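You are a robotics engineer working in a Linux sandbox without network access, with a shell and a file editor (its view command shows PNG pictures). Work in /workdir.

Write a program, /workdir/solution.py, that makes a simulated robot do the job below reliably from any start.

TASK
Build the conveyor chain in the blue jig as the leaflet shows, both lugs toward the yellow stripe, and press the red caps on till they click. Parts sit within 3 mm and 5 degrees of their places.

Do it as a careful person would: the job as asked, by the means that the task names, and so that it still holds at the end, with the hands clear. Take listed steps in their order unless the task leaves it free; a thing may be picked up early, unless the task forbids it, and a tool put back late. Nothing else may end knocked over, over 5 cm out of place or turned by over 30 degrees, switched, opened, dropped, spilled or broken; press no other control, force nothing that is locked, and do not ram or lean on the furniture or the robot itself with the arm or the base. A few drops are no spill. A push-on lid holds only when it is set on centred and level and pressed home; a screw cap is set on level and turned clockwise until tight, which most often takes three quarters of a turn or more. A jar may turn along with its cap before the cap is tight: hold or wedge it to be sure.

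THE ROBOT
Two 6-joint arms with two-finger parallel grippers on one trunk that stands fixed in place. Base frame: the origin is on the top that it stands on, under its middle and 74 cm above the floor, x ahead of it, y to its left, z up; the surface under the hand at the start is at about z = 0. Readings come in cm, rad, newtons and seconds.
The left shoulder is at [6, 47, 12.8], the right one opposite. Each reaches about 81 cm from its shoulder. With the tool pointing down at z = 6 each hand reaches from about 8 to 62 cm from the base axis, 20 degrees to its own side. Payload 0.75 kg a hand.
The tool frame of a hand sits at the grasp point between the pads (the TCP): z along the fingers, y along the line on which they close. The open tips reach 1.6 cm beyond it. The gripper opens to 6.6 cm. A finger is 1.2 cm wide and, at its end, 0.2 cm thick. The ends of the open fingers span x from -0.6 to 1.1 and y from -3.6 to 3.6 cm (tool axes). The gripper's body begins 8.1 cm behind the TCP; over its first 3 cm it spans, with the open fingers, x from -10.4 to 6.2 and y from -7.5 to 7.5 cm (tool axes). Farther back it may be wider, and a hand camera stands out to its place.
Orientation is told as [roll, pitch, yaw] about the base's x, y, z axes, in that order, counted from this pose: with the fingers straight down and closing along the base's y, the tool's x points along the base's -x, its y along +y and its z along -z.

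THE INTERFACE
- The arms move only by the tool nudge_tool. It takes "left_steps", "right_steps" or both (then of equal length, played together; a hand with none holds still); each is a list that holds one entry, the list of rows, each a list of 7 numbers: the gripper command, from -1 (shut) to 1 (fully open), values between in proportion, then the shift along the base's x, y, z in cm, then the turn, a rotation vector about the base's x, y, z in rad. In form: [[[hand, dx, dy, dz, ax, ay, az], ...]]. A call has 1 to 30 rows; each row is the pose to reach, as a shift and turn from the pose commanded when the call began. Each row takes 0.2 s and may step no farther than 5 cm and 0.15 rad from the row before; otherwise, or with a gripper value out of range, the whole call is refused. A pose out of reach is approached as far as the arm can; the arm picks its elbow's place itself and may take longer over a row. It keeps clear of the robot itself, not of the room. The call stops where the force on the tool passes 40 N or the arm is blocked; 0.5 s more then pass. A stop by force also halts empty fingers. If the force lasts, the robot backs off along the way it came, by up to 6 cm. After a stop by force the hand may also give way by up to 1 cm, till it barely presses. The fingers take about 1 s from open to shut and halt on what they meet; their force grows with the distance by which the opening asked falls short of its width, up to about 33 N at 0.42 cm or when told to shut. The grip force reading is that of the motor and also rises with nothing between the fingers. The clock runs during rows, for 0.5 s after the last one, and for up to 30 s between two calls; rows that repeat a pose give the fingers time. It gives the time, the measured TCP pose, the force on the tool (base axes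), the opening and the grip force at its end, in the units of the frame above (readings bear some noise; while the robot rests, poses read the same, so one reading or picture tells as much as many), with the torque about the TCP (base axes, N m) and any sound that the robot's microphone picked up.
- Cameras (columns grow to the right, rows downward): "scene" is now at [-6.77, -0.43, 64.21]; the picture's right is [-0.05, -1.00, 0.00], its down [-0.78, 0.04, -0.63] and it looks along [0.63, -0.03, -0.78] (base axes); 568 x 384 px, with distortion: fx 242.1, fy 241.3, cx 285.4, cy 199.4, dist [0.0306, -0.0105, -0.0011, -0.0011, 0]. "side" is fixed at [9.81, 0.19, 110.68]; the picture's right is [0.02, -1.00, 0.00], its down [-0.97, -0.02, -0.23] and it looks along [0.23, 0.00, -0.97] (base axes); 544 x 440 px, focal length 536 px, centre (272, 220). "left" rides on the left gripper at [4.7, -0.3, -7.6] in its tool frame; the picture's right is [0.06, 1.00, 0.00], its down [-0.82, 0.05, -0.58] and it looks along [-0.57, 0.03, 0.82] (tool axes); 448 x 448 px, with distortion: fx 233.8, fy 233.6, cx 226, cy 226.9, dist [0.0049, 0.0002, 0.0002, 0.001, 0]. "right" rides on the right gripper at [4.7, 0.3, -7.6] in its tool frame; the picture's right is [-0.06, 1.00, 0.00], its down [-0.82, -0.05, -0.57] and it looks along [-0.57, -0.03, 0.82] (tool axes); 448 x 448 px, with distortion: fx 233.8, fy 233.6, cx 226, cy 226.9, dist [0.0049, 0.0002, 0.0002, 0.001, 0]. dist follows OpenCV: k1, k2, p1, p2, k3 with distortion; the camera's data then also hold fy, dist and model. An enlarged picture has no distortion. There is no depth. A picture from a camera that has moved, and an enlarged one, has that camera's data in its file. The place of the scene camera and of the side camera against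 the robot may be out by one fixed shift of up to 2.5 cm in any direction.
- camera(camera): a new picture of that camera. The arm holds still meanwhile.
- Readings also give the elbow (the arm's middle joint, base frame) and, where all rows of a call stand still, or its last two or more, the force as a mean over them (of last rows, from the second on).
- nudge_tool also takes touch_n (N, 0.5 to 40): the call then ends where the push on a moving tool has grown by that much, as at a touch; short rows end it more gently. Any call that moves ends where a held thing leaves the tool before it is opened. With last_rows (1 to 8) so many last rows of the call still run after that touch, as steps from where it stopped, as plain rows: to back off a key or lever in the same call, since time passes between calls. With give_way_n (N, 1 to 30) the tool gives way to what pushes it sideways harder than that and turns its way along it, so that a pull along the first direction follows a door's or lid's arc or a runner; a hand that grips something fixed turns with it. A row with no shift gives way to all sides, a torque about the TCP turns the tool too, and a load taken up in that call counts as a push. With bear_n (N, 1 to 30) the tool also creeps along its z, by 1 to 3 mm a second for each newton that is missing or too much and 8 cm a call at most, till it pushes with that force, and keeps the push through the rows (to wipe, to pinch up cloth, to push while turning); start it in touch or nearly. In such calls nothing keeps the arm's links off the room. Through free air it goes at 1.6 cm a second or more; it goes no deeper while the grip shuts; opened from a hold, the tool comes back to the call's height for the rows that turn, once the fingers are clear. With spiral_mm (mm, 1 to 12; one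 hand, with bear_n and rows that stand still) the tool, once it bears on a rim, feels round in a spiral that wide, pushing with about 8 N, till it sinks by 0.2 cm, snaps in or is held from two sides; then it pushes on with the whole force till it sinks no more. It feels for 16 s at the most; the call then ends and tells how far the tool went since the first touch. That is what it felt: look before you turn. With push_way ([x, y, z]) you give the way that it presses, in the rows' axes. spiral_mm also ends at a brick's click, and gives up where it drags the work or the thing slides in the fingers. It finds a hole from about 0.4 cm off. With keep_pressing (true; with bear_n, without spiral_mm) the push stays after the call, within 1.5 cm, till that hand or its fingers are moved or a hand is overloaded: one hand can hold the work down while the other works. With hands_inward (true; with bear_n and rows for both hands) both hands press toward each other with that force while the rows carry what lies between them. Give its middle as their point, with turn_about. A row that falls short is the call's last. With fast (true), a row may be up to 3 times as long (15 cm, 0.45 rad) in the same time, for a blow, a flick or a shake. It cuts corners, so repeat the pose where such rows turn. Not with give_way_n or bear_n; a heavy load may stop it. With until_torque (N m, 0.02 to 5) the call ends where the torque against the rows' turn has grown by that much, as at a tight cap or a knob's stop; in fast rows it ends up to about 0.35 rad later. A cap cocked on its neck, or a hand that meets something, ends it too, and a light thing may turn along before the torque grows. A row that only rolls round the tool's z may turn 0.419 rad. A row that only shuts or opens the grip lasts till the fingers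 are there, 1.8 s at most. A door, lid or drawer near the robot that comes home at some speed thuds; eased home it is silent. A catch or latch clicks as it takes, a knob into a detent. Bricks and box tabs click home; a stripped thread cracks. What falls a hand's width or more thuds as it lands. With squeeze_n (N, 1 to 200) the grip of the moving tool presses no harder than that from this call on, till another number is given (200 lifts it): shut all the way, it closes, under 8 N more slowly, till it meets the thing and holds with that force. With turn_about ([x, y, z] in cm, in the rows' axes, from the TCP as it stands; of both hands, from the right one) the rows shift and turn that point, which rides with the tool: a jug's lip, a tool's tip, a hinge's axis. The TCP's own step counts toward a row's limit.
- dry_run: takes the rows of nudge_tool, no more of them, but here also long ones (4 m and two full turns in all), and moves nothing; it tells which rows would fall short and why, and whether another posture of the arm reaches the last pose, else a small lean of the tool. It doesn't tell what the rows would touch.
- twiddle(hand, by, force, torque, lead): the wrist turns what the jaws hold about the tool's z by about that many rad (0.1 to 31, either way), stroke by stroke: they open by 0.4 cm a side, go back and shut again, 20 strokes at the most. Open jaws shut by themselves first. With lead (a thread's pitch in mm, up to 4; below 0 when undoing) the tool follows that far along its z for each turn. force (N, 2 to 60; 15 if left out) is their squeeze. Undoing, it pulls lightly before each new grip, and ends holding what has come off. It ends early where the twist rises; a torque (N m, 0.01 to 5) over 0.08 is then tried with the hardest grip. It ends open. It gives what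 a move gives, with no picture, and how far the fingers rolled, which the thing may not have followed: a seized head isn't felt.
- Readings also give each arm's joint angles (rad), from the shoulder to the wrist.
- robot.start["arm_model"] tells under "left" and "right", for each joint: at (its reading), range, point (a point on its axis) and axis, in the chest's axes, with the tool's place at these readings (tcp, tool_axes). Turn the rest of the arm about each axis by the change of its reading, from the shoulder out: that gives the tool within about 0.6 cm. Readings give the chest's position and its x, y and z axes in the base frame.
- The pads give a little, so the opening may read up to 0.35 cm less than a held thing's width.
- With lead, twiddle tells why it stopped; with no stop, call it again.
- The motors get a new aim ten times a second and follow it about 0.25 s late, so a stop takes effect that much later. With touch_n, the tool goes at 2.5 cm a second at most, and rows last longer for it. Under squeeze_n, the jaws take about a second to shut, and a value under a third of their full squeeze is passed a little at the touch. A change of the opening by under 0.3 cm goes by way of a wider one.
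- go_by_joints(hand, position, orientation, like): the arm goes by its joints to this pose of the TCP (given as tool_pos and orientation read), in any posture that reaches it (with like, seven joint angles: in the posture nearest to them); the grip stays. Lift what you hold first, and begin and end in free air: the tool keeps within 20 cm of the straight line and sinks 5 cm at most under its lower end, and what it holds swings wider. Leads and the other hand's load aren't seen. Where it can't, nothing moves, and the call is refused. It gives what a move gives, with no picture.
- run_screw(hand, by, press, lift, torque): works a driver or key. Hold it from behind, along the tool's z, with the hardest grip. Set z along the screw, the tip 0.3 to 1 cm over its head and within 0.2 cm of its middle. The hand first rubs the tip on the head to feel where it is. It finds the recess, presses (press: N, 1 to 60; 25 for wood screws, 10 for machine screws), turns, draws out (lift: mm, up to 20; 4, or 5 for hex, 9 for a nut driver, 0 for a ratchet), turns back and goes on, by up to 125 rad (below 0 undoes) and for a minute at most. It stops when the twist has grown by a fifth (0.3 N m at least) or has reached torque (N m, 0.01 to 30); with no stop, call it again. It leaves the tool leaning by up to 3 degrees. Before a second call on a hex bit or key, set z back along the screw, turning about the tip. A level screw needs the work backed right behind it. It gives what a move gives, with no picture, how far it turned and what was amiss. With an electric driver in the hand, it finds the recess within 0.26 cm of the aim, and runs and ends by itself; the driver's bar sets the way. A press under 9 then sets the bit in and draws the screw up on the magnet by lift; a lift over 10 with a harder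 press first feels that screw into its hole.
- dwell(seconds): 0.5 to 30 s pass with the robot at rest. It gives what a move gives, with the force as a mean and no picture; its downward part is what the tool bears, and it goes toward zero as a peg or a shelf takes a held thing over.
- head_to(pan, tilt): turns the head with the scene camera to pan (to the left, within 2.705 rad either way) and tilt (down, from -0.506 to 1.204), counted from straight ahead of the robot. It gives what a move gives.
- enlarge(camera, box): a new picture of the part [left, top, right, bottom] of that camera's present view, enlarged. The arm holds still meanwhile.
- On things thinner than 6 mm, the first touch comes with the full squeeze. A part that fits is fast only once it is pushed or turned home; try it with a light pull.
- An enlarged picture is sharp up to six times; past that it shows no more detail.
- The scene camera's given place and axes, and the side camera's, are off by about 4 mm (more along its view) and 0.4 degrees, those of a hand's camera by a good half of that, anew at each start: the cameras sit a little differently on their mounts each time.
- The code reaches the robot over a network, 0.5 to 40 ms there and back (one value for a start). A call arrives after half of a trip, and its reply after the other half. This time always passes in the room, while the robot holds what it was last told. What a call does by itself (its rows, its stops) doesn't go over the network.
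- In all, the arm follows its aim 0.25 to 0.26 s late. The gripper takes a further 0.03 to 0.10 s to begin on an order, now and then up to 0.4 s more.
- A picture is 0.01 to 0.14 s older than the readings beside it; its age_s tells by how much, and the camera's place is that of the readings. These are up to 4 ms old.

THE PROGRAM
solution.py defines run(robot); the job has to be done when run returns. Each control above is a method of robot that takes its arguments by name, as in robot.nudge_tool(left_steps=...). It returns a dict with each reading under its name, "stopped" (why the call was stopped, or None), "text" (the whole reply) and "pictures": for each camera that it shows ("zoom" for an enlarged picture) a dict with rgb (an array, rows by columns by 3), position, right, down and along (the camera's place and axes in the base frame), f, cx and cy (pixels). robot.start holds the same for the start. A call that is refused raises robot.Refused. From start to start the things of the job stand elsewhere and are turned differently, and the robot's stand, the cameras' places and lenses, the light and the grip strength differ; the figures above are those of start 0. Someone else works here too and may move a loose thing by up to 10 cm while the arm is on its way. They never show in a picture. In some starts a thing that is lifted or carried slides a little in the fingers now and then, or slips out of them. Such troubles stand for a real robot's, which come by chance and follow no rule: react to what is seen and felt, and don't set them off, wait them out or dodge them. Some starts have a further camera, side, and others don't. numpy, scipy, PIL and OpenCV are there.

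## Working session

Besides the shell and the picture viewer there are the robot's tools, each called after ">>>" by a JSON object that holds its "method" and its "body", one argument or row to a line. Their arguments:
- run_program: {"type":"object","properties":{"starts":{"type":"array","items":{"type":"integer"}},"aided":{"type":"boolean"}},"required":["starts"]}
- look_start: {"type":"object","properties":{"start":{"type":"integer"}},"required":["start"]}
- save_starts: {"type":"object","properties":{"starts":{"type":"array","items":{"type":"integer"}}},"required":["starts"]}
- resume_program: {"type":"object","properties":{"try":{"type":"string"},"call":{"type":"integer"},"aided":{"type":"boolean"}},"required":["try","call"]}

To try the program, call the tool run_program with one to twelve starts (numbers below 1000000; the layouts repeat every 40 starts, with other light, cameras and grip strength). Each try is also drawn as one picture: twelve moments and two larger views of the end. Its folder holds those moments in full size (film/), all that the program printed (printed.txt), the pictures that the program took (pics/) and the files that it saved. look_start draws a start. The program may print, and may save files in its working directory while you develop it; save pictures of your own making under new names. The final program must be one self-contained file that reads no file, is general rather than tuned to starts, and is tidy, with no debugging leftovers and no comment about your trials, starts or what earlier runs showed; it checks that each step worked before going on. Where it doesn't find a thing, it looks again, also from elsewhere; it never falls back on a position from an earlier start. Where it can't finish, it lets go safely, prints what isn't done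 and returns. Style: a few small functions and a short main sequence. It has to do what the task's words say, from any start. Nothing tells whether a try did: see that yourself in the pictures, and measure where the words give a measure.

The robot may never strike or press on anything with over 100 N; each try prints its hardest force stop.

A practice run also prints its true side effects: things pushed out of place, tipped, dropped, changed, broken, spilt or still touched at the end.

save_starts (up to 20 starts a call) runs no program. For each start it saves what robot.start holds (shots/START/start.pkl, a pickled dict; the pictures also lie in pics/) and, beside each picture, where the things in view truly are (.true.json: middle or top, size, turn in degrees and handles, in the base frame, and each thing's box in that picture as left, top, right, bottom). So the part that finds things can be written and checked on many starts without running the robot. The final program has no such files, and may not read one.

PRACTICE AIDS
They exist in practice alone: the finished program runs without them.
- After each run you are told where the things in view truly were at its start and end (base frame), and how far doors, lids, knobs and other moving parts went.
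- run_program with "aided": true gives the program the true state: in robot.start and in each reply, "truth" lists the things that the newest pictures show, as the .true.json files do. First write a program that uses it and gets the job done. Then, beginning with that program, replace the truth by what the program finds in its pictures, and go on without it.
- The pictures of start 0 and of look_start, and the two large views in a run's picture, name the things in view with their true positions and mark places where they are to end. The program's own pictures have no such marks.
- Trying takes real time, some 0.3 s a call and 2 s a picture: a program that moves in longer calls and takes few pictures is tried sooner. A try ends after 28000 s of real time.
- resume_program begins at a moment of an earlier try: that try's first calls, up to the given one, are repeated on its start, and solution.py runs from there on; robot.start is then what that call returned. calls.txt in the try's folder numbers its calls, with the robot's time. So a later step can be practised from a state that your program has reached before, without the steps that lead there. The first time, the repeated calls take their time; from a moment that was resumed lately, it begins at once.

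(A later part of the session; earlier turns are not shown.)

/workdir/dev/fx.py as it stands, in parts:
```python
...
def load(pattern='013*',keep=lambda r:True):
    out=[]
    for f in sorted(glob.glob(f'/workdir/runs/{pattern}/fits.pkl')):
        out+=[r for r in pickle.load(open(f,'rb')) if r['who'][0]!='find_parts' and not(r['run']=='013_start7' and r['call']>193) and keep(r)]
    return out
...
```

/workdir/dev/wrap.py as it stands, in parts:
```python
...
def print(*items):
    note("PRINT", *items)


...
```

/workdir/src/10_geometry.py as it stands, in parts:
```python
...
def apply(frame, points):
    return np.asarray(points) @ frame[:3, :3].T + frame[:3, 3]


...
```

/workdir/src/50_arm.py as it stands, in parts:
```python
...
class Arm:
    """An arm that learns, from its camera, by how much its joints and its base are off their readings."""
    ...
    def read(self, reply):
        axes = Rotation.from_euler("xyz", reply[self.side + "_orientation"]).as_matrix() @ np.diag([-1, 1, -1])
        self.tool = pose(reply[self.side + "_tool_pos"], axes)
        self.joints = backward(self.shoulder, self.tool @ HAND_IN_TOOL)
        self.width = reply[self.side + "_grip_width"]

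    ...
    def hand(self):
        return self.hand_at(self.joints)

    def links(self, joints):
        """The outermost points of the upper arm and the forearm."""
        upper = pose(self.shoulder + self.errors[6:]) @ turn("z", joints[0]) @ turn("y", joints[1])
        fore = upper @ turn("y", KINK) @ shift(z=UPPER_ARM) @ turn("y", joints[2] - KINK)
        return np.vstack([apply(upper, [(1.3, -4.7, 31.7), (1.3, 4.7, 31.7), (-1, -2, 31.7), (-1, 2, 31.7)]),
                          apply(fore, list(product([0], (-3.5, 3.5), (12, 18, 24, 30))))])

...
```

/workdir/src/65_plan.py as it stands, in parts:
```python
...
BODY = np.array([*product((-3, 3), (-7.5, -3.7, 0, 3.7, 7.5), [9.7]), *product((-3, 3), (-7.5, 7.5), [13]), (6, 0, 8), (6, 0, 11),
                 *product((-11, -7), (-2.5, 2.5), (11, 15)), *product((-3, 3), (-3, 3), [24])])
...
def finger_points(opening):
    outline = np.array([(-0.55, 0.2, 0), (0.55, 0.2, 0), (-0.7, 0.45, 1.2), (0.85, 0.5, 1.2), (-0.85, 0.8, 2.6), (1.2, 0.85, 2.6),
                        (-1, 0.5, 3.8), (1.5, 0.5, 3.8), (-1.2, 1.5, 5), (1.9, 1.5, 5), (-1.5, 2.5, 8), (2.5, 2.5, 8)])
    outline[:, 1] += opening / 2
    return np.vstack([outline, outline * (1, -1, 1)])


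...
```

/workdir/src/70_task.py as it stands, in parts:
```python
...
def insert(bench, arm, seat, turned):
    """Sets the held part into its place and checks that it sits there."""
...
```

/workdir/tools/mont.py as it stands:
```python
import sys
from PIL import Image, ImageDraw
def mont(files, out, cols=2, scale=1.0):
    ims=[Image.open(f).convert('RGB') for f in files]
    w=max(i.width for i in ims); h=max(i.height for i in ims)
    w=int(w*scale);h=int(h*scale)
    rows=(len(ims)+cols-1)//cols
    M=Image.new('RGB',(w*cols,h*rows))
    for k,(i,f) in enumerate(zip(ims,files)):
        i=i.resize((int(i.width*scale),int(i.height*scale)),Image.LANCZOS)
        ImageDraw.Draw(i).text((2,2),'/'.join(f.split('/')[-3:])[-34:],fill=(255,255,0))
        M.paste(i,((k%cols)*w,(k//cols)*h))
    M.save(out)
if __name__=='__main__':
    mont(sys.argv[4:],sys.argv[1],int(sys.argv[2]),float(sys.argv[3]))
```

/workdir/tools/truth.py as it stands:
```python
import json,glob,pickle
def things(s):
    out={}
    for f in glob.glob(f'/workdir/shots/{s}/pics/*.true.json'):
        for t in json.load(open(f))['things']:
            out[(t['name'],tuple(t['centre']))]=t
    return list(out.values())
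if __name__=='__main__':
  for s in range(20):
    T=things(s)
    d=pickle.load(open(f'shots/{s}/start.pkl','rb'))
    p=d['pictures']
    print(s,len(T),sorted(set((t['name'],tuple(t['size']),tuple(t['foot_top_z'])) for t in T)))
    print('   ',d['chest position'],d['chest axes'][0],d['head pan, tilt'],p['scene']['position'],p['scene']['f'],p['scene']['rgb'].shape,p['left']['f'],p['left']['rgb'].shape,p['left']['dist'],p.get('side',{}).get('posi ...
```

```bash
cd /workdir && cat dev/lib.py dev/replay.py dev/t7.py tools/build.py tools/sub.py tools/ev.sh tools/o.sh; ls runs | tail -30; ls dev tools
```

```text
import glob,sys,pickle,time,json,os
for f in sorted(glob.glob('/workdir/src/*.py')): exec(compile(open(f).read(),f,'exec'))
sys.path.insert(0,'/workdir/tools'); from lm import grid; from truth import things
np.set_printoptions(suppress=True,linewidth=200,precision=2)
def draw(view,shape,T,img=None,col=(0,255,0),k=2,hidden=None,gamma=1):
    if img is None: img=cv2.resize((255*(view.rgb/255.)**gamma).astype(np.uint8),None,fx=k,fy=k,interpolation=cv2.INTER_CUBIC)
    E=Fitter(view,shape,T,np.eye(6),hidden=hidden).visible(np.zeros(6))
    for u,v in (view.pixels(apply(T,E[:,:3]))+0.5)*k-0.5: cv2.circle(img,(int(u*16),int(v*16)),10,col,-1,cv2.LINE_AA,4)
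    return img
def pic_view(p):
    return View(p['rgb'],p['f'],(p['cx']-.5,p['cy']-.5),pose(p['position'],Rotation.from_matrix(np.c_[p['right'],p['down'],p['along']]).as_matrix()))
"""replay.py SRCDIR RUN...: replays recorded runs with the code that made them and stores the inputs of every hand-camera fit"""
import sys,glob,pickle,cv2,numpy as np,types
def replies(d):
    start,R,S=pickle.load(open(d+'/log.pkl','rb'))
    num=lambda f:int(f.split('/')[-1].split('_')[0])
    Z=sorted(glob.glob(d+'/pics/*zoom.png'),key=num); C=sorted(glob.glob(d+'/pics/*scene.png'),key=num)
    for name,key,F in (('enlarge','zoom',Z),('camera','scene',C)):
        for r,f in zip([r for r in R if r[0]==name][::-1],F[::-1]): r[2]['pictures'][key]['file']=f
    return start,R
class Stub:
    Refused=KeyError
    def __init__(s,d): s.start,s.R=replies(d); s.i=0
    def __getattr__(s,name):
        def call(**o):
            n,_,r=s.R[s.i]; s.i+=1; assert n==name,(s.i,n,name)
            r=dict(r,pictures={k:dict(p,rgb=cv2.imread(p['file'])[...,::-1].copy()) for k,p in r['pictures'].items() if 'file' in p})
            if r['pictures']: s.file=list(r['pictures'].values())[0]['file']
            return r
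        return call
if __name__=='__main__':
  for run in sys.argv[2:]:
    M=types.ModuleType('m'); sys.modules['m']=M; G=M.__dict__
    for f in sorted(glob.glob(sys.argv[1]+'/*.py')): exec(compile(open(f).read(),f,'exec'),G)
    d='/workdir/runs/'+run; rob=Stub(d); out=[]; cur={}
    def note(*a):
        if a[0]=='PART': cur.update(kind=a[1],seat=a[2],side=a[4])
    G['note']=note; G['print']=lambda *a:None
    pk=lambda s:(s.edges.astype(np.float32),s.posts,s.solids)
    fit0,look0,behind0=G['fit'],G['Arm'].look,G['behind']
    def behind(view,shape,place,margin=0.05):
        f=behind0(view,shape,place,margin); f.args=(pk(shape),place.copy(),margin); return f
    def look(s,*a):
        v=look0(s,*a); v.tag=dict(call=rob.i,file=rob.file,joints=s.joints.copy(),side=s.side,width=s.width); v.arm=s; return v
    def fit(view,shape,guess,cov,pivot=None,hidden=None):
        found=fit0(view,shape,guess,cov,pivot,hidden)
        if hasattr(view,'tag'):
            who=[sys._getframe(k).f_code.co_name for k in (1,2)]
            out.append(dict(cur,**view.tag,run=run,who=who,focal=view.focal,centre=view.centre,camera=view.camera.copy(),mount=view.arm.mount,clear=np.packbits(view.clear),shape=pk(shape),guess=guess.copy(),cov=cov,pivot=pivot,hidden=getattr(hidden,'args',None),pose=found.pose.copy(),support=found.support,offset=found.offset))
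        return found
    G['fit'],G['Arm'].look,G['behind']=fit,look,behind
    try: G['run'](rob)
    except (AssertionError,IndexError) as e: print(run,'diverged',e)
    pickle.dump(out,open(d+'/fits.pkl','wb')); print(run,rob.i,len(rob.R),len(out),flush=True)
# planner over true layouts
exec(open('/workdir/dev/lib.py').read())
J=json.load(open('dev/jigs.json'))
class R: pass
def bench_of(s):
    r=R(); r.start=pickle.load(open(f'shots/{s}/start.pkl','rb')); b=Bench(r)
    x,y=J[str(s)]; b.jig=shift(x+.3,y)@turn('z',-np.pi/2); b.leaflet=shift(x+18,y)@turn('z',-np.pi/2)
    for t in things(s):
        k=[k for k in KINDS if k.name in t['name']][0]
        b.loose.append(Part(k,shift(*t['centre'][:2],k.stock)@turn('z',np.radians(t['yaw']))@shift(y=-.5*(k is LUG_PLATE))))
    b.rack=[]; return b
if __name__=='__main__':
  for s in map(int,sys.argv[1:]):
    b=bench_of(s); out=[]; t0=time.time(); at={a:a.home for a in b.arms}
    def go(arm,goal,ob):
        stops=route(arm,at[arm],raised(goal),ob); P=np.vstack([arm.way(*leg,3) for leg in zip([at[arm],*stops],stops)])
        g=min(ob.distance(arm.links(j)).min() for j in P); h=min(ob.distance(apply(arm.hand_at(j),np.vstack([BODY,finger_points(6)]))).min() for j in P)
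        if min(g,h)<1.5: out.append(f'<{arm.side[0]}{len(stops)} {g:.1f} {h:.1f}>')
        at[arm]=raised(goal)
    for kind in KINDS[:5]:
        for seat in kind.seats:
            parts=sorted((p for p in b.loose if p.kind is kind),key=lambda p:-p.pose[1,3])
            if not parts: continue
            part=parts[:1+sum(o<seat for o in b.open_seats(kind))][-1]; ob=b.obstacles(part); T=b.jig@b.seat(kind,seat)
            g=best_grasp(b.arms,kind,part.pose,T,ob)
            if g.cost>3:
                c,pl=relay_place(b.arms,part,T,ob)
                if c>3: out.append(f'{kind.name}{part.pose[:2,3].round()} {g.cost:.1f}/{c:.1f}')
                if c+1<g.cost: g=best_grasp(b.arms,kind,part.pose,pl,ob); T=pl; out.append('R')
            for a in b.arms:
                if a is not g.arm and at[a] is not a.home: go(a,a.home,ob); at[a]=a.home
            go(g.arm,part.pose@g.hold,ob); go(g.arm,T@turn("z",g.turned)@g.hold,ob)
            b.loose.remove(part); b.built.append((kind,seat))
    print(s,round(time.time()-t0),' '.join(out))
import glob,sys
s='\n\n'.join(open(f).read() for f in sorted(glob.glob('/workdir/src/*.py')))
if 'final' not in sys.argv:
    s+=open('/workdir/dev/wrap.py').read()
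    for extra in sys.argv[1:]: s+='\n'+open(extra).read()
open('/workdir/solution.py','w').write(s); compile(s,'solution.py','exec'); print(s.count('\n'),'lines')
def sub(f,a,b):
    f='/workdir/'+f; s=open(f).read(); assert s.count(a)==1,(f,a,s.count(a)); open(f,'w').write(s.replace(a,b))
#!/bin/bash
# ev.sh RUNNO : troubles and repeated steps of all starts of a run
for d in $(ls -d /workdir/runs/$1_start* | sort -V); do
  awk -v n=${d##*/} '/ PART /{key=$3" "$4" "$5; if(key==last && !relay) print n, "AGAIN", $0; last=key; rests=0; relay=($NF!="inf")} / REST /{rests++; if(rests>1) print n,"RETRY after", prev; prev=$0} /TROUBLE|leant|out of reach| tap |Error|thud/{if($0!~/PRINT/) print n,$0}' $d/out.txt
done | sed 's/  */ /g; s/\[ /[/g; s/\b0\././g; s/,//g' | cut -c1-${2:-170}
#!/bin/bash
# o.sh RUN first last : log lines of these calls
awk -v a=$2 -v b=$3 '$1+0>=a && $1+0<=b' $(ls -d /workdir/runs/*$1 | tail -1)/out.txt | grep -v find_parts | sed 's/  */ /g; s/\[ /[/g; s/\b0\././g; s/,//g' | cut -c1-${4:-170}
010_start1
010_start3
011_start0
011_start10
011_start2
011_start3
011_start4
011_start5
011_start6
011_start7
011_start8
011_start9
012_start3
012_start5
012_start8
013_start0
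013_start11
013_start12
013_start13
013_start14
013_start15
013_start16
013_start17
013_start18
013_start3
013_start7
013_start9
014_start18
015_start18
016_start18
dev:
calib.pkl
calib.py
calib2.py
explore.py
fx.py
j1.py
j2.py
j3.py
jigs.json
kin.py
lib.py
measure.py
mfinger.py
mjig.py
probe_self.py
replay.py
t1.py
t10.py
t2.py
t3.py
t4.py
t5.py
t6.py
t7.py
t8.py
t9.py
vis.py
w1.py
w2.py
wrap.py
x1.py

tools:
build.py
ev.sh
held.py
jigpos.py
jj.py
lm.py
mont.py
o.sh
sh.py
sub.py
truth.py
zs.py
```

```bash
cd /workdir && cat dev/fx.py dev/t10.py tools/sh.py tools/zs.py; df -h /workdir | tail -1
```

```text
exec(open('/workdir/dev/lib.py').read())
import collections
from multiprocessing import Pool
cv2.setNumThreads(1)
def load(pattern='013*',keep=lambda r:True):
    out=[]
    for f in sorted(glob.glob(f'/workdir/runs/{pattern}/fits.pkl')):
        out+=[r for r in pickle.load(open(f,'rb')) if r['who'][0]!='find_parts' and not(r['run']=='013_start7' and r['call']>193) and keep(r)]
    return out
def unpack(r):
    v=View(cv2.imread(r['file'])[...,::-1].copy(),r['focal'],r['centre'],r['camera'].copy())
    v.clear=np.unpackbits(r['clear'])[:v.clear.size].reshape(v.clear.shape)
    mk=lambda s:Shape([s[0].astype(float)],s[1],s[2])
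    h=r['hidden'] and behind(v,mk(r['hidden'][0]),*r['hidden'][1:])
    return v,mk(r['shape']),h
isjig=lambda r:len(r['shape'][0])>1500
def table(R,O,S):
    G=collections.defaultdict(list)
    for r,o,s in zip(R,O,S): G[r['who'][0],r.get('kind','-')].append(np.r_[o*[1,1,1,57,57,57],s])
    for k in sorted(G):
        a=np.array(G[k]); print(f'{k[0]:8s}{k[1]:12s}{len(a):4d} rms',np.sqrt((a[:,:6]**2).mean(0)),'maxrot %.1f'%np.linalg.norm(a[:,3:6],axis=1).max(),'sup %.2f min %.2f'%(a[:,6].mean(),a[:,6].min()))
if __name__=='__main__':
    R=load(keep=isjig); table(R,[r['offset'] for r in R],[r['support'] for r in R])
import os; os.environ['OMP_NUM_THREADS']=os.environ['OPENBLAS_NUM_THREADS']='1'
exec(open('/workdir/dev/fx.py').read().split("if __name__")[0])
R=load(keep=lambda r:isjig(r) and r['who'][0]=='learn' and r.get('kind') in('pin link','bush link','roller') and not(r['run']=='013_start11' and 140<r['call']<300))
N0=min(len(r['shape'][0]) for r in R)
def jig_edges(bottom=0,ys=3.63,yo=3.63,zo=1.48,ri=1.52,ro=2.15,s0=2.75,s1=3.55,zs=1.5,foot=0,ch=0,high=1.9):
    low=1.5
    e=[line((-20.45,-yo,zo),(20.45,-yo,zo))]+[line((x,-yo,zo),(x,yo,zo)) for x in(-20.45,20.45)]
    if ys: e+=[line((-20.45,ys,zo),(20.45,ys,zo))]
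    if bottom: e+=[rectangle(-20.45,20.45,-bottom,bottom,.25)]
    e+=[rectangle(-18.04,18.04,s0,s1,zs),rectangle(-1.63,1.63,-ro,ro,high)]
    for end in(-1,1):
        x=end*2.5*PITCH
        e+=[rectangle(end*10.97,end*17.95,-ro,ro,high),circle(x,.28,4.2),circle(x,.4,4.0),circle(end*19.3,.75,low+.12)]
        if foot: e+=[circle(x,.4,high)]
        for side,(a,b) in product((-1,1),((1.7,4.55),(8.05,10.9))): e.append(rectangle(end*a,end*b,side*ri,side*ro,high))
    return np.vstack(e)
def one(a):
    i,kw=a; r=R[i]; v,s,h=unpack(r); s.edges=np.vstack([jig_edges(**kw),s.edges[N0:]])
    f=fit(v,s,r['guess'],r['cov'],r['pivot'],h); return f.offset,f.support
side=np.array([(inverse(r['guess'])@r['camera'])[1,3] for r in R]); link=np.array([r['kind']!='roller' for r in R])
with Pool(2) as p:
  for kw in eval(sys.argv[1]):
    O,S=map(np.array,zip(*p.map(one,[(i,kw) for i in range(len(R))])))
    print(kw)
    for name,m in (('+',link&(side>2)),('-',link&(side<-2)),('r',~link)):
        o=O[m]*[1,1,1,57,57,57]; print(f'   {name}{m.sum()} mean x %.2f z %.2f ry %.2f  sd %.2f %.2f %.2f sup %.2f'%(*o.mean(0)[[0,2,4]],*o.std(0)[[0,2,4]],S[m].mean()),end='')
    print(flush=True)
"""sh.py RUN first last [cols scale raw] | RUN a,b,c 0: hand pictures with the fitted edges -> view/a.png"""
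import sys,pickle,glob,cv2,numpy as np
sys.path.insert(0,'/workdir/tools'); from lm import grid
def shots(run,pick,raw=False,gamma=.8):
    d=sorted(glob.glob(f'/workdir/runs/*{run}'))[-1]; _,R,S=pickle.load(open(d+'/log.pkl','rb')); F=dict(zip([i+1 for i,r in enumerate(R) if r[0]=='enlarge'][::-1],sorted(glob.glob(d+'/pics/*zoom.png'),key=lambda f:-int(f.split('/')[-1].split('_')[0])))); ims=[];lab=[]
    for n,marks in S:
        if pick(n):
            im=(255*(cv2.imread(F[n])[...,::-1]/255.)**gamma).astype(np.uint8).copy()
            for m,c in zip([] if raw else marks[-4:],[(0,255,0),(255,0,255),(0,255,255),(255,128,0)]):
                for u,v in m: cv2.circle(im,(int(u*16),int(v*16)),8,c,-1,cv2.LINE_AA,4)
            ims.append(im);lab.append(f'{run} {n}')
    return ims,lab
if __name__=='__main__':
    a=sys.argv; L=eval(a[2]+',')
    ims,lab=shots(a[1],(lambda n:n in L) if a[3]=='0' else (lambda n:L[0]<=n<=int(a[3])),len(a)>6)
    grid(ims,'/workdir/view/a.png',int(a[4]) if len(a)>4 else 4,float(a[5]) if len(a)>5 else 1,lab)
import glob,re,sys,numpy as np,collections
np.set_printoptions(suppress=True,precision=2,linewidth=200)
far=collections.defaultdict(list);near=collections.defaultdict(list);wid=collections.defaultdict(list);seat=collections.defaultdict(list);rest=collections.defaultdict(list)
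for f in sum((glob.glob(f'runs/{g}/out.txt') for g in sys.argv[1:]),[]):
    kind=None;st=0
    for l in open(f):
        m=re.match(r'\s*\d+ PART (\D+) -?\d',l)
        if m: kind=m[1].strip();st=0;continue
        if ' fit learn' in l and st==0 and kind:
            st=1; a=float(l.split()[-1])
        if ' fit pick' in l: far[kind].append(a); near[kind].append(float(l.split()[-1])); st=2
        if ' grip ' in l and st==2: wid[kind].append(float(l.split(' w ')[1].split()[0])); st=3
        if ' SEATED ' in l: seat[kind].append([float(x) for x in l.split('[')[1].split(']')[0].split()])
        if ' REST ' in l: rest[kind].append([float(x) for x in l.split('[')[1].split(']')[0].split()])
for k in far:
    print(f'{k:12s} n {len(far[k])} far {np.median(far[k]):.2f}+-{np.std(far[k]):.2f} near {np.median(near[k]):.2f}+-{np.std(near[k]):.2f} w {np.median(wid[k]):.2f}+-{np.std(wid[k]):.2f}', 'seated', np.median(seat[k],0), np.std(seat[k],0), 'restz %.2f'%np.median(rest[k],0)[2])
/dev/vda        252G  3.5G   78G   5% /
```

```bash
cd /workdir && bash tools/ev.sh 013 150; bash tools/ev.sh 012 150; bash tools/ev.sh 011 120 | grep -i "slipped\|thud"
```

```text
013_start0 RETRY after 253 REST roller [-.17 .1 1.73 .15 .31 -.06]
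013_start3 RETRY after 50 REST pin link [.05 .07 .36 .2 -.3 -.03]
013_start3 RETRY after 58 REST pin link [.05 .08 .28 -.14 .21 -.06]
013_start3 RETRY after 63 REST pin link [.01 .05 .4 -.14 .01 -.25]
013_start3 80 TROUBLE the pin link is not seen where it should be
013_start3 AGAIN 94 PART pin link 1 [37.06 -11.51 -. ] right .01 [. -90. .] inf
013_start3 636 TROUBLE something is in the way of the right hand
013_start7 122 TROUBLE the bush link is not seen where it should be
013_start7 AGAIN 166 PART bush link 2 [43.64 4.03 . ] left .78 [20. 50. .] inf
013_start7 193 TROUBLE the bush link is not seen where it should be
013_start7 AGAIN 238 PART bush link 2 [-7.95 -2.1 -. ] right .88 [20. 50. 180.] inf
013_start7 243 TROUBLE the bush link is not seen where it should be
013_start7 AGAIN 288 PART bush link 2 [41.73 24.51 -. ] left 2.20 [-25. -100. .] inf
013_start7 302 TROUBLE the jig is not seen where it should be
013_start7 AGAIN 357 PART bush link 2 [18.17 6.07 . ] right .03 [. -90. 180.] inf
013_start7 RETRY after 401 REST bush link [-.02 .23 4.09 .43 .23 -.28]
013_start7 413 TROUBLE the bush link is not seen where it should be
013_start7 AGAIN 457 PART bush link 2 [54.69 27.35 . ] left 2.65 [35. 90. .] inf
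013_start7 475 TROUBLE something is in the way of the left hand
013_start7 AGAIN 529 PART bush link 2 [27.57 -59.88 . ] right 10.69 [35. 70. 180.] 10.97
013_start7 532 TROUBLE the right arm fell short (stopped in row 3 (right hand): the force on the tool passed its limit at 41 N (the readings are from 
013_start7 578 TROUBLE the right arm fell short (out of reach)
013_start9 273 TROUBLE the roller is not seen where it should be
013_start9 AGAIN 286 PART roller .50 [24.89 -23.22 . ] right .09 [10. . 120.] inf
013_start11 AGAIN 135 PART bush link 2 [31.81 -8.44 2.24] right .01 [. 90. .] inf
013_start11 AGAIN 161 PART bush link 2 [31.82 -8.47 2.31] right .01 [. 90. .] inf
013_start11 AGAIN 191 PART bush link 2 [31.8 -8.45 2.36] right .01 [. 90. .] inf
013_start11 RETRY after 214 REST bush link [.01 .03 4.27 .34 .57 -. ]
013_start11 AGAIN 231 PART bush link 2 [31.79 -8.44 2.15] right .01 [. 90. .] inf
013_start11 RETRY after 250 REST bush link [-.01 .11 4.21 .49 .41 -.01]
013_start11 RETRY after 256 REST bush link [-.03 .2 4.28 .44 .15 -.08]
013_start11 RETRY after 262 REST bush link [.02 .05 4.25 .23 .32 -.07]
013_start11 268 TROUBLE the bush link does not go in
013_start11 AGAIN 312 PART bush link 2 [20.4 -.32 . ] right .02 [. 90. 180.] inf
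013_start11 RETRY after 329 REST bush link [-.14 .37 3.64 .66 .4 -.15]
013_start11 RETRY after 486 REST roller [-.15 .03 1.74 .34 .35 .05]
013_start13 RETRY after 288 REST roller [-.3 .16 1.81 .37 .59 .09]
013_start13 422 TROUBLE something is in the way of the left hand
013_start13 AGAIN 443 PART inner plate 0 [17.41 2.19 1.4 ] left .06 [. . 180.] inf
013_start14 34 TROUBLE the pin link is not seen where it should be
013_start14 AGAIN 48 PART pin link -1 [18.76 22.3 . ] left .01 [. 90. 180.] inf
013_start14 74 TROUBLE something is in the way of the left hand
013_start14 AGAIN 95 PART pin link -1 [18.05 5.96 -. ] left .01 [. -90. 180.] inf
013_start14 RETRY after 157 REST pin link [-.03 .24 .49 .21 .33 -.12]
013_start14 RETRY after 416 REST roller [-.09 .03 1.78 .07 .5 -.17]
013_start15 RETRY after 108 REST bush link [-.05 -.02 4.24 .51 .98 -.34]
013_start17 RETRY after 85 REST pin link [.07 -.16 .39 -.11 -.26 -.27]
013_start17 RETRY after 95 REST pin link [.04 -.11 .47 .4 -.22 -.15]
013_start17 RETRY after 285 REST roller [-.19 .05 1.73 .15 .54 -.05]
013_start18 297 TROUBLE the right arm fell short (out of reach)
013_start18 AGAIN 310 PART roller 1.50 [17.84 -46.7 . ] right 2.37 [28. . 315.] inf
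013_start18 313 TROUBLE the right arm fell short (out of reach)
013_start18 AGAIN 326 PART roller 1.50 [17.84 -46.7 . ] right 3.45 [28. . 315.] 3.49
013_start18 329 TROUBLE the right arm fell short (out of reach)
013_start18 345 TROUBLE the right arm fell short (out of reach)
013_start18 361 TROUBLE the right arm fell short (out of reach)
013_start18 377 TROUBLE the right arm fell short (out of reach)
013_start18 393 TROUBLE the right arm fell short (out of reach)
013_start18 409 TROUBLE the right arm fell short (out of reach)
012_start3 71 TROUBLE the held pin link is not seen where it should be
012_start3 AGAIN 93 PART pin link 1 [16.27 8.23 -. ] left .01 [. 90. -180.] inf
012_start3 106 TROUBLE the held pin link is not seen where it should be
012_start3 AGAIN 129 PART pin link 1 [12.24 14. -. ] left .15 [. 90. .] inf
012_start3 RETRY after 148 REST pin link [-.11 .17 .45 .15 -.14 .19]
012_start3 RETRY after 159 REST pin link [.02 .46 .58 .29 -.59 .44]
012_start3 216 TROUBLE the held bush link is not seen where it should be
012_start3 AGAIN 267 PART bush link -2 [16.63 3.72 -. ] left .01 [. 90. .] inf
012_start3 272 TROUBLE the bush link is not seen where it should be
012_start3 AGAIN 316 PART bush link -2 [16.65 3.7 -. ] left .01 [. -90. 180.] inf
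012_start3 324 TROUBLE the bush link is not seen where it should be
012_start3 AGAIN 368 PART bush link -2 [16.62 3.71 -. ] left .16 [. 90. .] inf
012_start3 373 TROUBLE the bush link is not seen where it should be
012_start3 AGAIN 417 PART bush link -2 [16.64 3.7 -. ] left .21 [. -80. -180.] inf
012_start3 422 TROUBLE the bush link is not seen where it should be
012_start3 AGAIN 466 PART bush link -2 [16.61 3.72 -. ] left .69 [. -50. 180.] inf
012_start3 471 TROUBLE the bush link is not seen where it should be
012_start3 AGAIN 515 PART bush link -2 [16.62 3.72 -. ] left .97 [10. 50. .] inf
012_start3 523 TROUBLE the bush link is not seen where it should be
012_start3 AGAIN 567 PART bush link -2 [16.63 3.72 -. ] left 1.20 [-12. -110. -180.] inf
012_start3 575 TROUBLE the bush link is not seen where it should be
012_start5 AGAIN 80 PART pin link 1 [36.07 -2.73 1.76] right .01 [. 90. .] inf
012_start5 95 TROUBLE the held pin link is not seen where it should be
012_start5 AGAIN 119 PART pin link 1 [13.7 2.62 -. ] right .01 [. 90. 180.] inf
012_start5 162 TROUBLE the held bush link is not seen where it should be
012_start5 AGAIN 184 PART bush link 2 [16.73 -3.77 -. ] right .01 [. 90. -180.] inf
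012_start5 199 TROUBLE the held bush link is not seen where it should be
012_start5 AGAIN 220 PART bush link 2 [17.98 -8.16 . ] right .09 [. 90. .] inf
012_start5 234 TROUBLE the held bush link is not seen where it should be
012_start5 AGAIN 257 PART bush link 2 [15.63 4.66 . ] right .16 [. -90. .] inf
012_start5 330 TROUBLE the held bush link is not seen where it should be
012_start5 AGAIN 351 PART bush link 0 [18.05 8.47 . ] left .15 [. -90. -180.] inf
012_start5 364 TROUBLE the held bush link is not seen where it should be
012_start5 AGAIN 387 PART bush link 0 [11.27 4.56 . ] left .31 [10. 90. -180.] inf
012_start5 400 TROUBLE the held bush link is not seen where it should be
012_start5 AGAIN 422 PART bush link 0 [11.49 .29 -. ] left .33 [. 90. -180.] inf
012_start5 433 TROUBLE the bush link slipped out of the fingers
012_start5 AGAIN 446 PART bush link 0 [13.66 .38 -. ] left .34 [10. 90. .] inf
012_start5 RETRY after 810 REST cap [.15 .22 .78 .52 -.71 -.08]
012_start5 RETRY after 817 REST cap [.26 .29 .83 .45 -.83 .25]
012_start5 RETRY after 824 REST cap [.34 .13 .88 .47 -.67 -.33]
012_start5 832 TROUBLE the cap does not go in
012_start8 59 TROUBLE the pin link is not seen where it should be
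012_start8 AGAIN 73 PART pin link 1 [5.75 -11.13 -. ] right .27 [10. -70. 180.] inf
012_start8 176 TROUBLE the held bush link is not seen where it should be
012_start8 AGAIN 198 PART bush link 0 [23.41 9.71 -. ] left .01 [. 90. -180.] inf
012_start8 212 TROUBLE the held bush link is not seen where it should be
012_start8 AGAIN 234 PART bush link 0 [18.09 12.09 -. ] left .11 [. -90. -180.] inf
012_start8 247 TROUBLE the held bush link is not seen where it should be
012_start8 250 l settle 380.70 [20.17 8.24 7.03] [-.07 .02 .45 1.23 .1 -.05] w .00 F [1.6 -1.9 2.6] heard: thud
012_start8 AGAIN 264 PART bush link 0 [22.59 10.44 . ] left .18 [. -90. .] inf
012_start8 RETRY after 402 REST roller [-.08 -.01 1.71 .16 .39 -.18]
012_start8 RETRY after 711 REST cap [.19 .07 .85 .44 -.58 -.15]
012_start8 RETRY after 721 REST cap [.23 .12 .93 .2 -.71 -.1 ]
012_start8 RETRY after 728 REST cap [.25 .13 .96 .29 -.69 -.09]
012_start8 736 TROUBLE the cap does not go in
011_start3 158 TROUBLE the bush link slipped out of the fingers
011_start5 65 TROUBLE the pin link slipped out of the fingers
011_start5 191 TROUBLE the bush link slipped out of the fingers
011_start7 44 TROUBLE the pin link slipped out of the fingers
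011_start8 71 r move 104.00 [17.73 -9.96 9.29] [-18.4 -8.23 -.71 -.2 -1.17 -129.9 ] w .00 F [1.6 6.5 .4] heard: thud sto
011_start8 71 TROUBLE the pin link slipped out of the fingers
011_start9 70 l move 102.50 [21.95 11.37 9.88] [-14.37 13.92 -.12 7.22 -8.59 -101.09] w .85 F [-2.3 4.8 -.7] heard: thud
011_start9 70 TROUBLE the pin link slipped out of the fingers
```

```bash
cd /workdir && bash tools/o.sh 013_start18 290 362 260; grep -h "PART cap" runs/013*/out.txt | awk '{print $5,$6,$7}' | tr '\n' ';'
```

```text
 290 r move 438.90 [26.08 -9.72 5.04] [-.08 -.22 -.07 -.34 .06 -.1 ] w 4.58 F [-.4 -.4 -2.9]
 291 fit inspect 929 .74 [.01 .03 .04 -.11 -.04 .09] z .07
 291 fit inspect 180 .79 [-.03 -.01 .07 -.22 .28 . ] z 2.43
 291 SEATED roller .50 [-.03 -. .07 -.14 .33 . ] .79
 291 PART roller 1.50 [17.84 -46.7 . ] right 1.32 [28. . 315.] inf
 292 r move 441.20 [26.04 -9.88 9.95] [-.04 -.16 -.05 -.03 -.06 -.32] w 4.58 F [-.9 -.1 -3.8]
 293 r move 444.40 [17.8 -46.74 10.41] [.19 .02 .41 .12 -1.87 -.07] w 4.58 F [3.4 2.2 1.1]
 294 r settle 445.90 [17.8 -46.7 7.67] [.19 .07 .23 .18 -.62 .22] w 4.58 F [.5 .8 2.6]
 295 fit learn 188 .87 [.01 -.17 -.02 -.19 -.49 . ] z -.02
 297 r move 448.60 [17.71 -46.78 7.05] [.1 .12 4.12 .2 . .1 ] w 4.58 F [.8 .1 3.0]
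 297 PRINT Looking again as the right arm fell short (out of reach).
 297 TROUBLE the right arm fell short (out of reach)
 298 r move 449.90 [17.41 -46.85 9.78] [-.29 -.07 -.22 -.27 .29 -.5 ] w 4.58 F [-1.4 .8 -3.9]
 299 r move 451.90 [24.07 -40.2 22.86] [-.93 -.2 -.14 .47 .52 -.44] w 4.58 F [.0 -1.5 -3.1]
 310 PART roller 1.50 [17.84 -46.7 . ] right 2.37 [28. . 315.] inf
 311 r move 460.70 [17.34 -46.77 9.66] [-.27 -.14 -.34 -.09 1.07 -.7 ] w 4.58 F [1.4 .4 3.1]
 313 r settle 463.40 [17.75 -46.82 8.03] [.14 -.19 .59 -.54 -.93 -.71] w 4.58 F [1.9 -.5 2.9]
 313 PRINT Looking again as the right arm fell short (out of reach).
 313 TROUBLE the right arm fell short (out of reach)
 314 r move 464.80 [17.4 -46.8 9.86] [-.35 .02 -.14 .11 .38 .38] w 4.58 F [-.4 .5 -4.7]
 315 r move 466.80 [24.57 -39.61 22.43] [-.43 .39 -.57 -.25 1.73 .72] w 4.58 F [-4.0 -2.8 -2.6]
 326 PART roller 1.50 [17.84 -46.7 . ] right 3.45 [28. . 315.] 3.49
 327 r move 479.30 [17.55 -46.64 9.83] [-.08 .18 -.17 -.32 .97 .41] w 4.58 F [.7 1.2 2.3]
 329 r settle 482.00 [17.92 -46.49 8.06] [.29 .33 .62 .43 -.9 1.04] w 4.58 F [1.0 -.5 2.7]
 329 PRINT Looking again as the right arm fell short (out of reach).
 329 TROUBLE the right arm fell short (out of reach)
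 330 r move 483.30 [17.58 -46.59 9.88] [-.34 -.1 -.12 -.28 .58 -.1 ] w 4.58 F [-1.1 -.1 -3.9]
 331 r move 485.70 [24.68 -40.11 22.6 ] [-.32 -.11 -.4 -.03 1.93 .36] w 4.58 F [-2.4 -1.3 -4.3]
 342 PART roller 1.50 [17.84 -46.7 . ] right 3.94 [20. . 330.] 3.96
 343 r move 498.60 [17.39 -46.72 9.68] [-.29 -.12 -.32 .65 1.03 .02] w 4.58 F [2.5 1.1 2.2]
 345 r settle 501.30 [17.95 -46.8 8.29] [.27 -.2 .91 .13 -1.11 .02] w 4.58 F [1.1 .4 2.7]
 345 PRINT Looking again as the right arm fell short (out of reach).
 345 TROUBLE the right arm fell short (out of reach)
 346 r move 502.60 [17.68 -46.79 9.75] [-.27 .01 -.25 -.08 .04 .1 ] w 4.58 F [-.1 -1.9 -4.7]
 347 r move 505.10 [24.56 -39.99 22.52] [-.44 .01 -.48 -.64 1.34 .1 ] w 4.58 F [-2.7 -1.3 -2.6]
 358 PART roller 1.50 [17.84 -46.7 . ] right 4.84 [-25. . 105.] 4.88
 359 r move 520.80 [17.35 -46.69 9.58] [-.3 -.1 -.42 -.26 -1.35 -.27] w 4.58 F [2.2 1.1 2.3]
 361 r settle 523.40 [18.01 -46.79 8.21] [.36 -.21 .79 -.89 -3.37 -.25] w 4.58 F [.1 -.7 2.5]
 361 PRINT Looking again as the right arm fell short (out of reach).
 361 TROUBLE the right arm fell short (out of reach)
 362 r move 524.80 [17.7 -46.63 9.85] [-.31 .17 -.15 -.19 .16 .38] w 4.58 F [-.6 -.2 -5.4]
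[16.25 3.07 0.;[30.75 -3.04 0.;[19.1 -9.55 0.;[ 39.73 -35.99;[24.78 7.95 0.;[27.11 3.74 0.;[25.59 -5.31 0.;[ 11.5 -24.39;[15.17 -6.34 0.;[21.19 -7.94 0.;[ 35.49 -21.25;[ 42.54 -22.44;[46.94 21.25 0.;[46. 3.67 0.;[50.01 -5.82 0.;[ 28.56 -22.97;[32.03 10.31 0.;[31.18 0.17 0.;[ 47.19 -26.32;[ 33.27 -35.69;[13.61 5.16 0.;[ 16.73 -10.09;[ 29.26 -19.99;[ 23.78 -38.07;[30.01 14.79 0.;[41.56 11.92 0.;[ 31.62 -16.98;[ 51.34 -19.73;[13.88 12.17 0.;[0.06 8.02 0.;[13.38 7.35 0.;[ 14.73 -23.41;[ 8.5 17.85;[20.38 7.78 0.;[18.4 1.05 0.;[31.48 1.04 0.;[31.49 1.05 0.;[15.94 13.31 0.;[14.47 -1.24 0.;[ 17.83 -31.2;[ 47.21 -37.05;
```

```bash
cd /workdir && cat dev/probe_self.py; cat runs/016_start18/out.txt | head -50; cat runs/015_start18/out.txt | head -50
```

```text
def _run(robot):
    arm = Arm(robot, "right")
    out = []
    for opening in 6.6, 4.4:
      arm.opening = opening
      arm.move(shift(30, -40, 15) @ turn("z", np.pi))
      for az, (yaw, tilt), z in product((0, 45, 90), ((180, 0), (180, 10), (180, 20), (180, 35), (180, 50), (135, 0), (135, 25), (90, 0), (45, 0), (45, -25), (10, 0), (10, -25)), (0.2, 3, 6, 9)):
        if opening > 6 and (az or z != 3):
            continue
        a, lo, hi = np.radians(az), 8, 24
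        for _ in range(6):
            r = (lo + hi) / 2
            goal = shift(6 + r * np.cos(a), -47 + r * np.sin(a), z) @ turn("z", a + np.radians(yaw)) @ turn("y", -np.radians(tilt))
            ps = [arm.joints_for(shift(d * np.cos(a), d * np.sin(a), d) @ goal) for d in (10, 5, 0)]
            rows = np.insert(arm.steps(arm.aim, [*np.linspace(arm.aim, ps[0], 6)[1:-1], *ps]), 0, 2 * opening / 6.6 - 1, axis=1)
            if "every row" in robot.dry_run(right_steps=[rows.tolist()])["text"]:
                hi = r
            else:
                lo = r
        out.append((opening, az, yaw, tilt, z, hi))
    pickle.dump(out, open("probe.pkl", "wb"))
   1       r move 2.40 [ 30.17 -39.91  15.31] [ 0.17  0.09  0.31 -0.   -0.63 -0.28] w 6.60 F [4.8, 3.2, 1.8]
  74       r move 6.20 [ 30.17 -39.96  14.87] [ 0.17  0.04 -0.13 -0.11  0.29 -0.34] w 4.40 F [1.0, 1.0, 2.3]
   1       r move 2.40 [ 30.17 -39.91  15.31] [ 0.17  0.09  0.31 -0.   -0.63 -0.28] w 6.60 F [4.8, 3.2, 1.8]
```

```bash
cd /workdir && python -c "
import pickle,collections
P=pickle.load(open('runs/016_start18/probe.pkl','rb'))
G=collections.defaultdict(list)
for o,az,yaw,tilt,z,hi in P: G[o,az,yaw,tilt].append(hi)
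for k,v in G.items(): print(k,v)
"
python - <<'E'
import sys; sys.path.insert(0,'/workdir/tools')
from truth import things
import numpy as np
out=[]
for s in range(20):
    for t in things(s):
        r=min(np.hypot(t['centre'][0]-6,t['centre'][1]-y) for y in (47,-47))
        out.append((round(r,1),s,t['name']))
print(sorted(out)[:12])
E
```

```text
(6.6, 0, 180, 0) [12.75]
(6.6, 0, 180, 10) [11.5]
(6.6, 0, 180, 20) [11.5]
(6.6, 0, 180, 35) [11.5]
(6.6, 0, 180, 50) [11.25]
(6.6, 0, 135, 0) [16.25]
(6.6, 0, 135, 25) [14.25]
(6.6, 0, 90, 0) [16.75]
(6.6, 0, 45, 0) [16.5]
(6.6, 0, 45, -25) [14.5]
(6.6, 0, 10, 0) [14.0]
(6.6, 0, 10, -25) [11.75]
(4.4, 0, 180, 0) [13.5, 12.75, 12.0, 8.25]
(4.4, 0, 180, 10) [12.25, 11.75, 11.75, 8.25]
(4.4, 0, 180, 20) [11.25, 11.5, 11.75, 8.25]
(4.4, 0, 180, 35) [10.25, 11.5, 11.5, 10.25]
(4.4, 0, 180, 50) [9.25, 11.25, 11.25, 8.25]
(4.4, 0, 135, 0) [16.0, 15.25, 14.0, 8.5]
(4.4, 0, 135, 25) [14.0, 13.5, 13.25, 8.75]
(4.4, 0, 90, 0) [16.0, 15.75, 14.25, 9.25]
(4.4, 0, 45, 0) [16.25, 15.5, 14.0, 9.0]
(4.4, 0, 45, -25) [14.0, 14.0, 13.25, 8.25]
(4.4, 0, 10, 0) [16.0, 14.0, 12.5, 8.25]
(4.4, 0, 10, -25) [11.75, 11.75, 11.75, 8.25]
(4.4, 45, 180, 0) [13.5, 12.75, 12.25, 8.25]
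(4.4, 45, 180, 10) [12.25, 12.0, 12.0, 8.25]
(4.4, 45, 180, 20) [11.25, 12.0, 12.0, 8.25]
(4.4, 45, 180, 35) [10.5, 11.75, 11.75, 8.25]
(4.4, 45, 180, 50) [9.5, 11.75, 11.75, 8.25]
(4.4, 45, 135, 0) [16.5, 15.75, 14.5, 8.5]
(4.4, 45, 135, 25) [14.0, 13.75, 13.75, 8.75]
(4.4, 45, 90, 0) [16.25, 16.0, 14.75, 9.0]
(4.4, 45, 45, 0) [16.75, 16.0, 14.5, 9.0]
(4.4, 45, 45, -25) [13.75, 13.5, 13.5, 9.5]
(4.4, 45, 10, 0) [16.0, 14.0, 12.5, 8.25]
(4.4, 45, 10, -25) [11.25, 11.75, 11.75, 8.25]
(4.4, 90, 180, 0) [13.5, 12.75, 12.0, 8.25]
(4.4, 90, 180, 10) [12.25, 12.0, 11.75, 8.25]
(4.4, 90, 180, 20) [11.25, 11.75, 11.75, 10.25]
(4.4, 90, 180, 35) [10.5, 11.75, 11.75, 10.5]
(4.4, 90, 180, 50) [9.5, 11.5, 11.5, 11.0]
(4.4, 90, 135, 0) [15.0, 14.5, 13.0, 8.5]
(4.4, 90, 135, 25) [12.75, 12.25, 12.25, 10.75]
(4.4, 90, 90, 0) [15.75, 15.5, 14.25, 9.0]
(4.4, 90, 45, 0) [16.25, 16.0, 14.25, 9.0]
(4.4, 90, 45, -25) [14.0, 14.0, 13.5, 12.0]
(4.4, 90, 10, 0) [16.0, 14.0, 12.75, 8.25]
(4.4, 90, 10, -25) [11.5, 11.75, 11.75, 10.5]
[(np.float64(12.1), 18, 'chain roller'), (np.float64(12.9), 18, 'chain roller'), (np.float64(14.4), 12, 'pin link'), (np.float64(14.5), 11, 'pin link'), (np.float64(14.7), 12, 'lug plate'), (np.float64(17.6), 1, 'chain roller'), (np.float64(18.1), 19, 'lug plate'), (np.float64(18.2), 4, 'chain roller'), (np.float64(18.2), 17, 'chain roller'), (np.float64(19.0), 2, 'lug plate'), (np.float64(19.0), 3, 'inner plate'), (np.float64(19.1), 3, 'lug plate')]
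```

```bash
cd /workdir && bash tools/o.sh 013_start7 529 534 330; python - <<'E'
exec(open('/workdir/dev/lib.py').read())
start,R,S=pickle.load(open('runs/013_start7/log.pkl','rb'))
class Rb: pass
r=Rb(); r.start=start
a=Arm(r,'right')
for i in (529,530,531):
    a.read(R[i][2]); print(R[i][0],a.hand.round(2), a.joints)
    print(apply(a.hand,BODY).min(0), apply(a.hand,finger_points(a.width)).min(0), a.links(a.joints).min(0))
print(R[530][2]['text'][:1500])
print(json.load(open('dev/jigs.json')))
E
```

```text
 529 PART bush link 2 [27.57 -59.88 . ] right 10.69 [35. 70. 180.] 10.97
 530 r move 992.80 [31.26 -57.58 10.84] [.66 2.61 .84 1.72 -1.63 2.07] w 6.23 F [-12.5 25.9 23.0]
 532 r settle 995.30 [31.42 -57.52 10.49] [.82 2.67 2.59 1.47 -2.21 2.59] w 6.29 F [-3.1 -.3 -2.1] stops so far: 1 the hardest at 41 N
 532 PRINT Looking again as the right arm fell short (stopped in row 3 (right hand): the force on the tool passed its limit at 41 N (the readings are from after the stop); the commanded pose is now the measured one).
 532 TROUBLE the right arm fell short (stopped in row 3 (right hand): the force on the tool passed its limit at 41 N (the readings are from after the stop); the commanded pose is now the measured one)
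 533 r move 998.70 [24.81 -40.34 23.17] [-.19 -.34 .17 .16 -.58 .06] w 6.59 F [1.1 -1.0 -2.7] stops so far: 1 the hardest at 41 N
nudge_tool [[ -0.29   0.95   0.11  32.17]
 [ -0.8   -0.31   0.52 -57.22]
 [  0.53   0.06   0.85  10.83]
 [  0.     0.     0.     1.  ]] [ 0.04 -0.12  2.19 -0.57  1.28 -0.98]
[ 25.27 -57.84  14.17] [ 27.01 -58.68  10.33] [  1.17 -51.8   28.97]
nudge_tool [[ -0.29   0.95   0.09  32.51]
 [ -0.8   -0.29   0.52 -57.12]
 [  0.53   0.08   0.85  10.44]
 [  0.     0.     0.     1.  ]] [ 0.05 -0.12  2.2  -0.58  1.25 -0.96]
[ 25.38 -57.73  13.78] [ 26.99 -58.58   9.87] [  1.22 -51.81  28.59]
dwell [[ -0.29   0.95   0.1   32.33]
 [ -0.8   -0.3    0.52 -57.15]
 [  0.53   0.07   0.85  10.48]
 [  0.     0.     0.     1.  ]] [ 0.05 -0.12  2.2  -0.58  1.26 -0.96]
[ 25.29 -57.74  13.79] [ 27.03 -58.58   9.95] [  1.24 -51.81  28.6 ]
time: 993.8
left_tool_pos: [26.03, 40.61, 25.73]
left_orientation: [0.031, -0.058, 0.087]
left_contact_force: [0.6, -0.4, -0.2]
left_ft_torque: [-0.02, 0.1, 0.01]
left_grip_width: 6.6
left_finger_force: 0.2
left_joint angles: [0.36, -0.511, 0.0, 1.957, -0.052, 1.66, 0.442]
left_elbow: [-2.89, 50.3, 41.9]
right_tool_pos: [32.73, -56.08, 11.66]
right_orientation: [-0.093, 0.553, 1.224]
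right_contact_force: [2.7, 1.5, -1.5]
right_ft_torque: [-0.02, -0.09, 0.06]
right_grip_width: 6.6
right_finger_force: 0.1
right_joint angles: [0.049, -0.115, 0.0, 2.199, -0.579, 1.251, -0.962]
right_elbow: [8.48, -46.91, 43.28]
right joints allow a turn about the tool's z of: [4.014, -2.094]
chest position: [0.01, -0.02, 12.79]
chest axes: [[1.0, 0.0, 0.0], [0.0, 1.0, 0.0], [0.0, 0.0, 1.0]]
head pan, tilt: [-0.25, 1.101]
stops so far: 1, the hardest at 41 N
stopped in row 3 (right hand): the force on the tool passed its limit at 41 N (the readings are from after the stop); the commanded pose is now the measured one
{'0': [37.2, 4.4], '1': [37.2, -6.1], '2': [33.1, -0.6], '3': [27.3, 4.3], '4': [37.2, 4.3], '5': [37.5, 4.2], '6': [37.5, 4.2], '7': [36.3, 4.3], '8': [38.0, 4.8], '9': [37.1, 3.9], '10': [37.2, 4.4], '11': [32.5, 4.4], '12': [27.8, 4.6], '13': [37.8, 4.1], '14': [37.5, 4.2], '15': [31.9, 4.3], '16': [38.4, 3.9], '17': [27.7, 3.5], '18': [26.6, -6.3], '19': [31.2, -1.5]}
```

```bash
cd /workdir && ls shots/7/pics runs/013_start7/film | head -40; python tools/mont.py view/a.png 2 1.3 shots/7/pics/*scene.png shots/3/pics/*scene.png shots/0/pics/*side.png $(ls runs/013_start7/film/*.png | tail -2 | head -1)
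```

```text
runs/013_start7/film:
00_0s.png
01_54s.png
02_120s.png
03_187s.png
04_257s.png
05_408s.png
06_589s.png
07_668s.png
08_788s.png
09_909s.png
10_1000s.png
11_1083s.png

shots/7/pics:
000_left.json
000_left.png
000_left.true.json
000_right.json
000_right.png
000_right.true.json
000_scene.json
000_scene.png
000_scene.true.json
000_side.json
000_side.png
000_side.true.json
```

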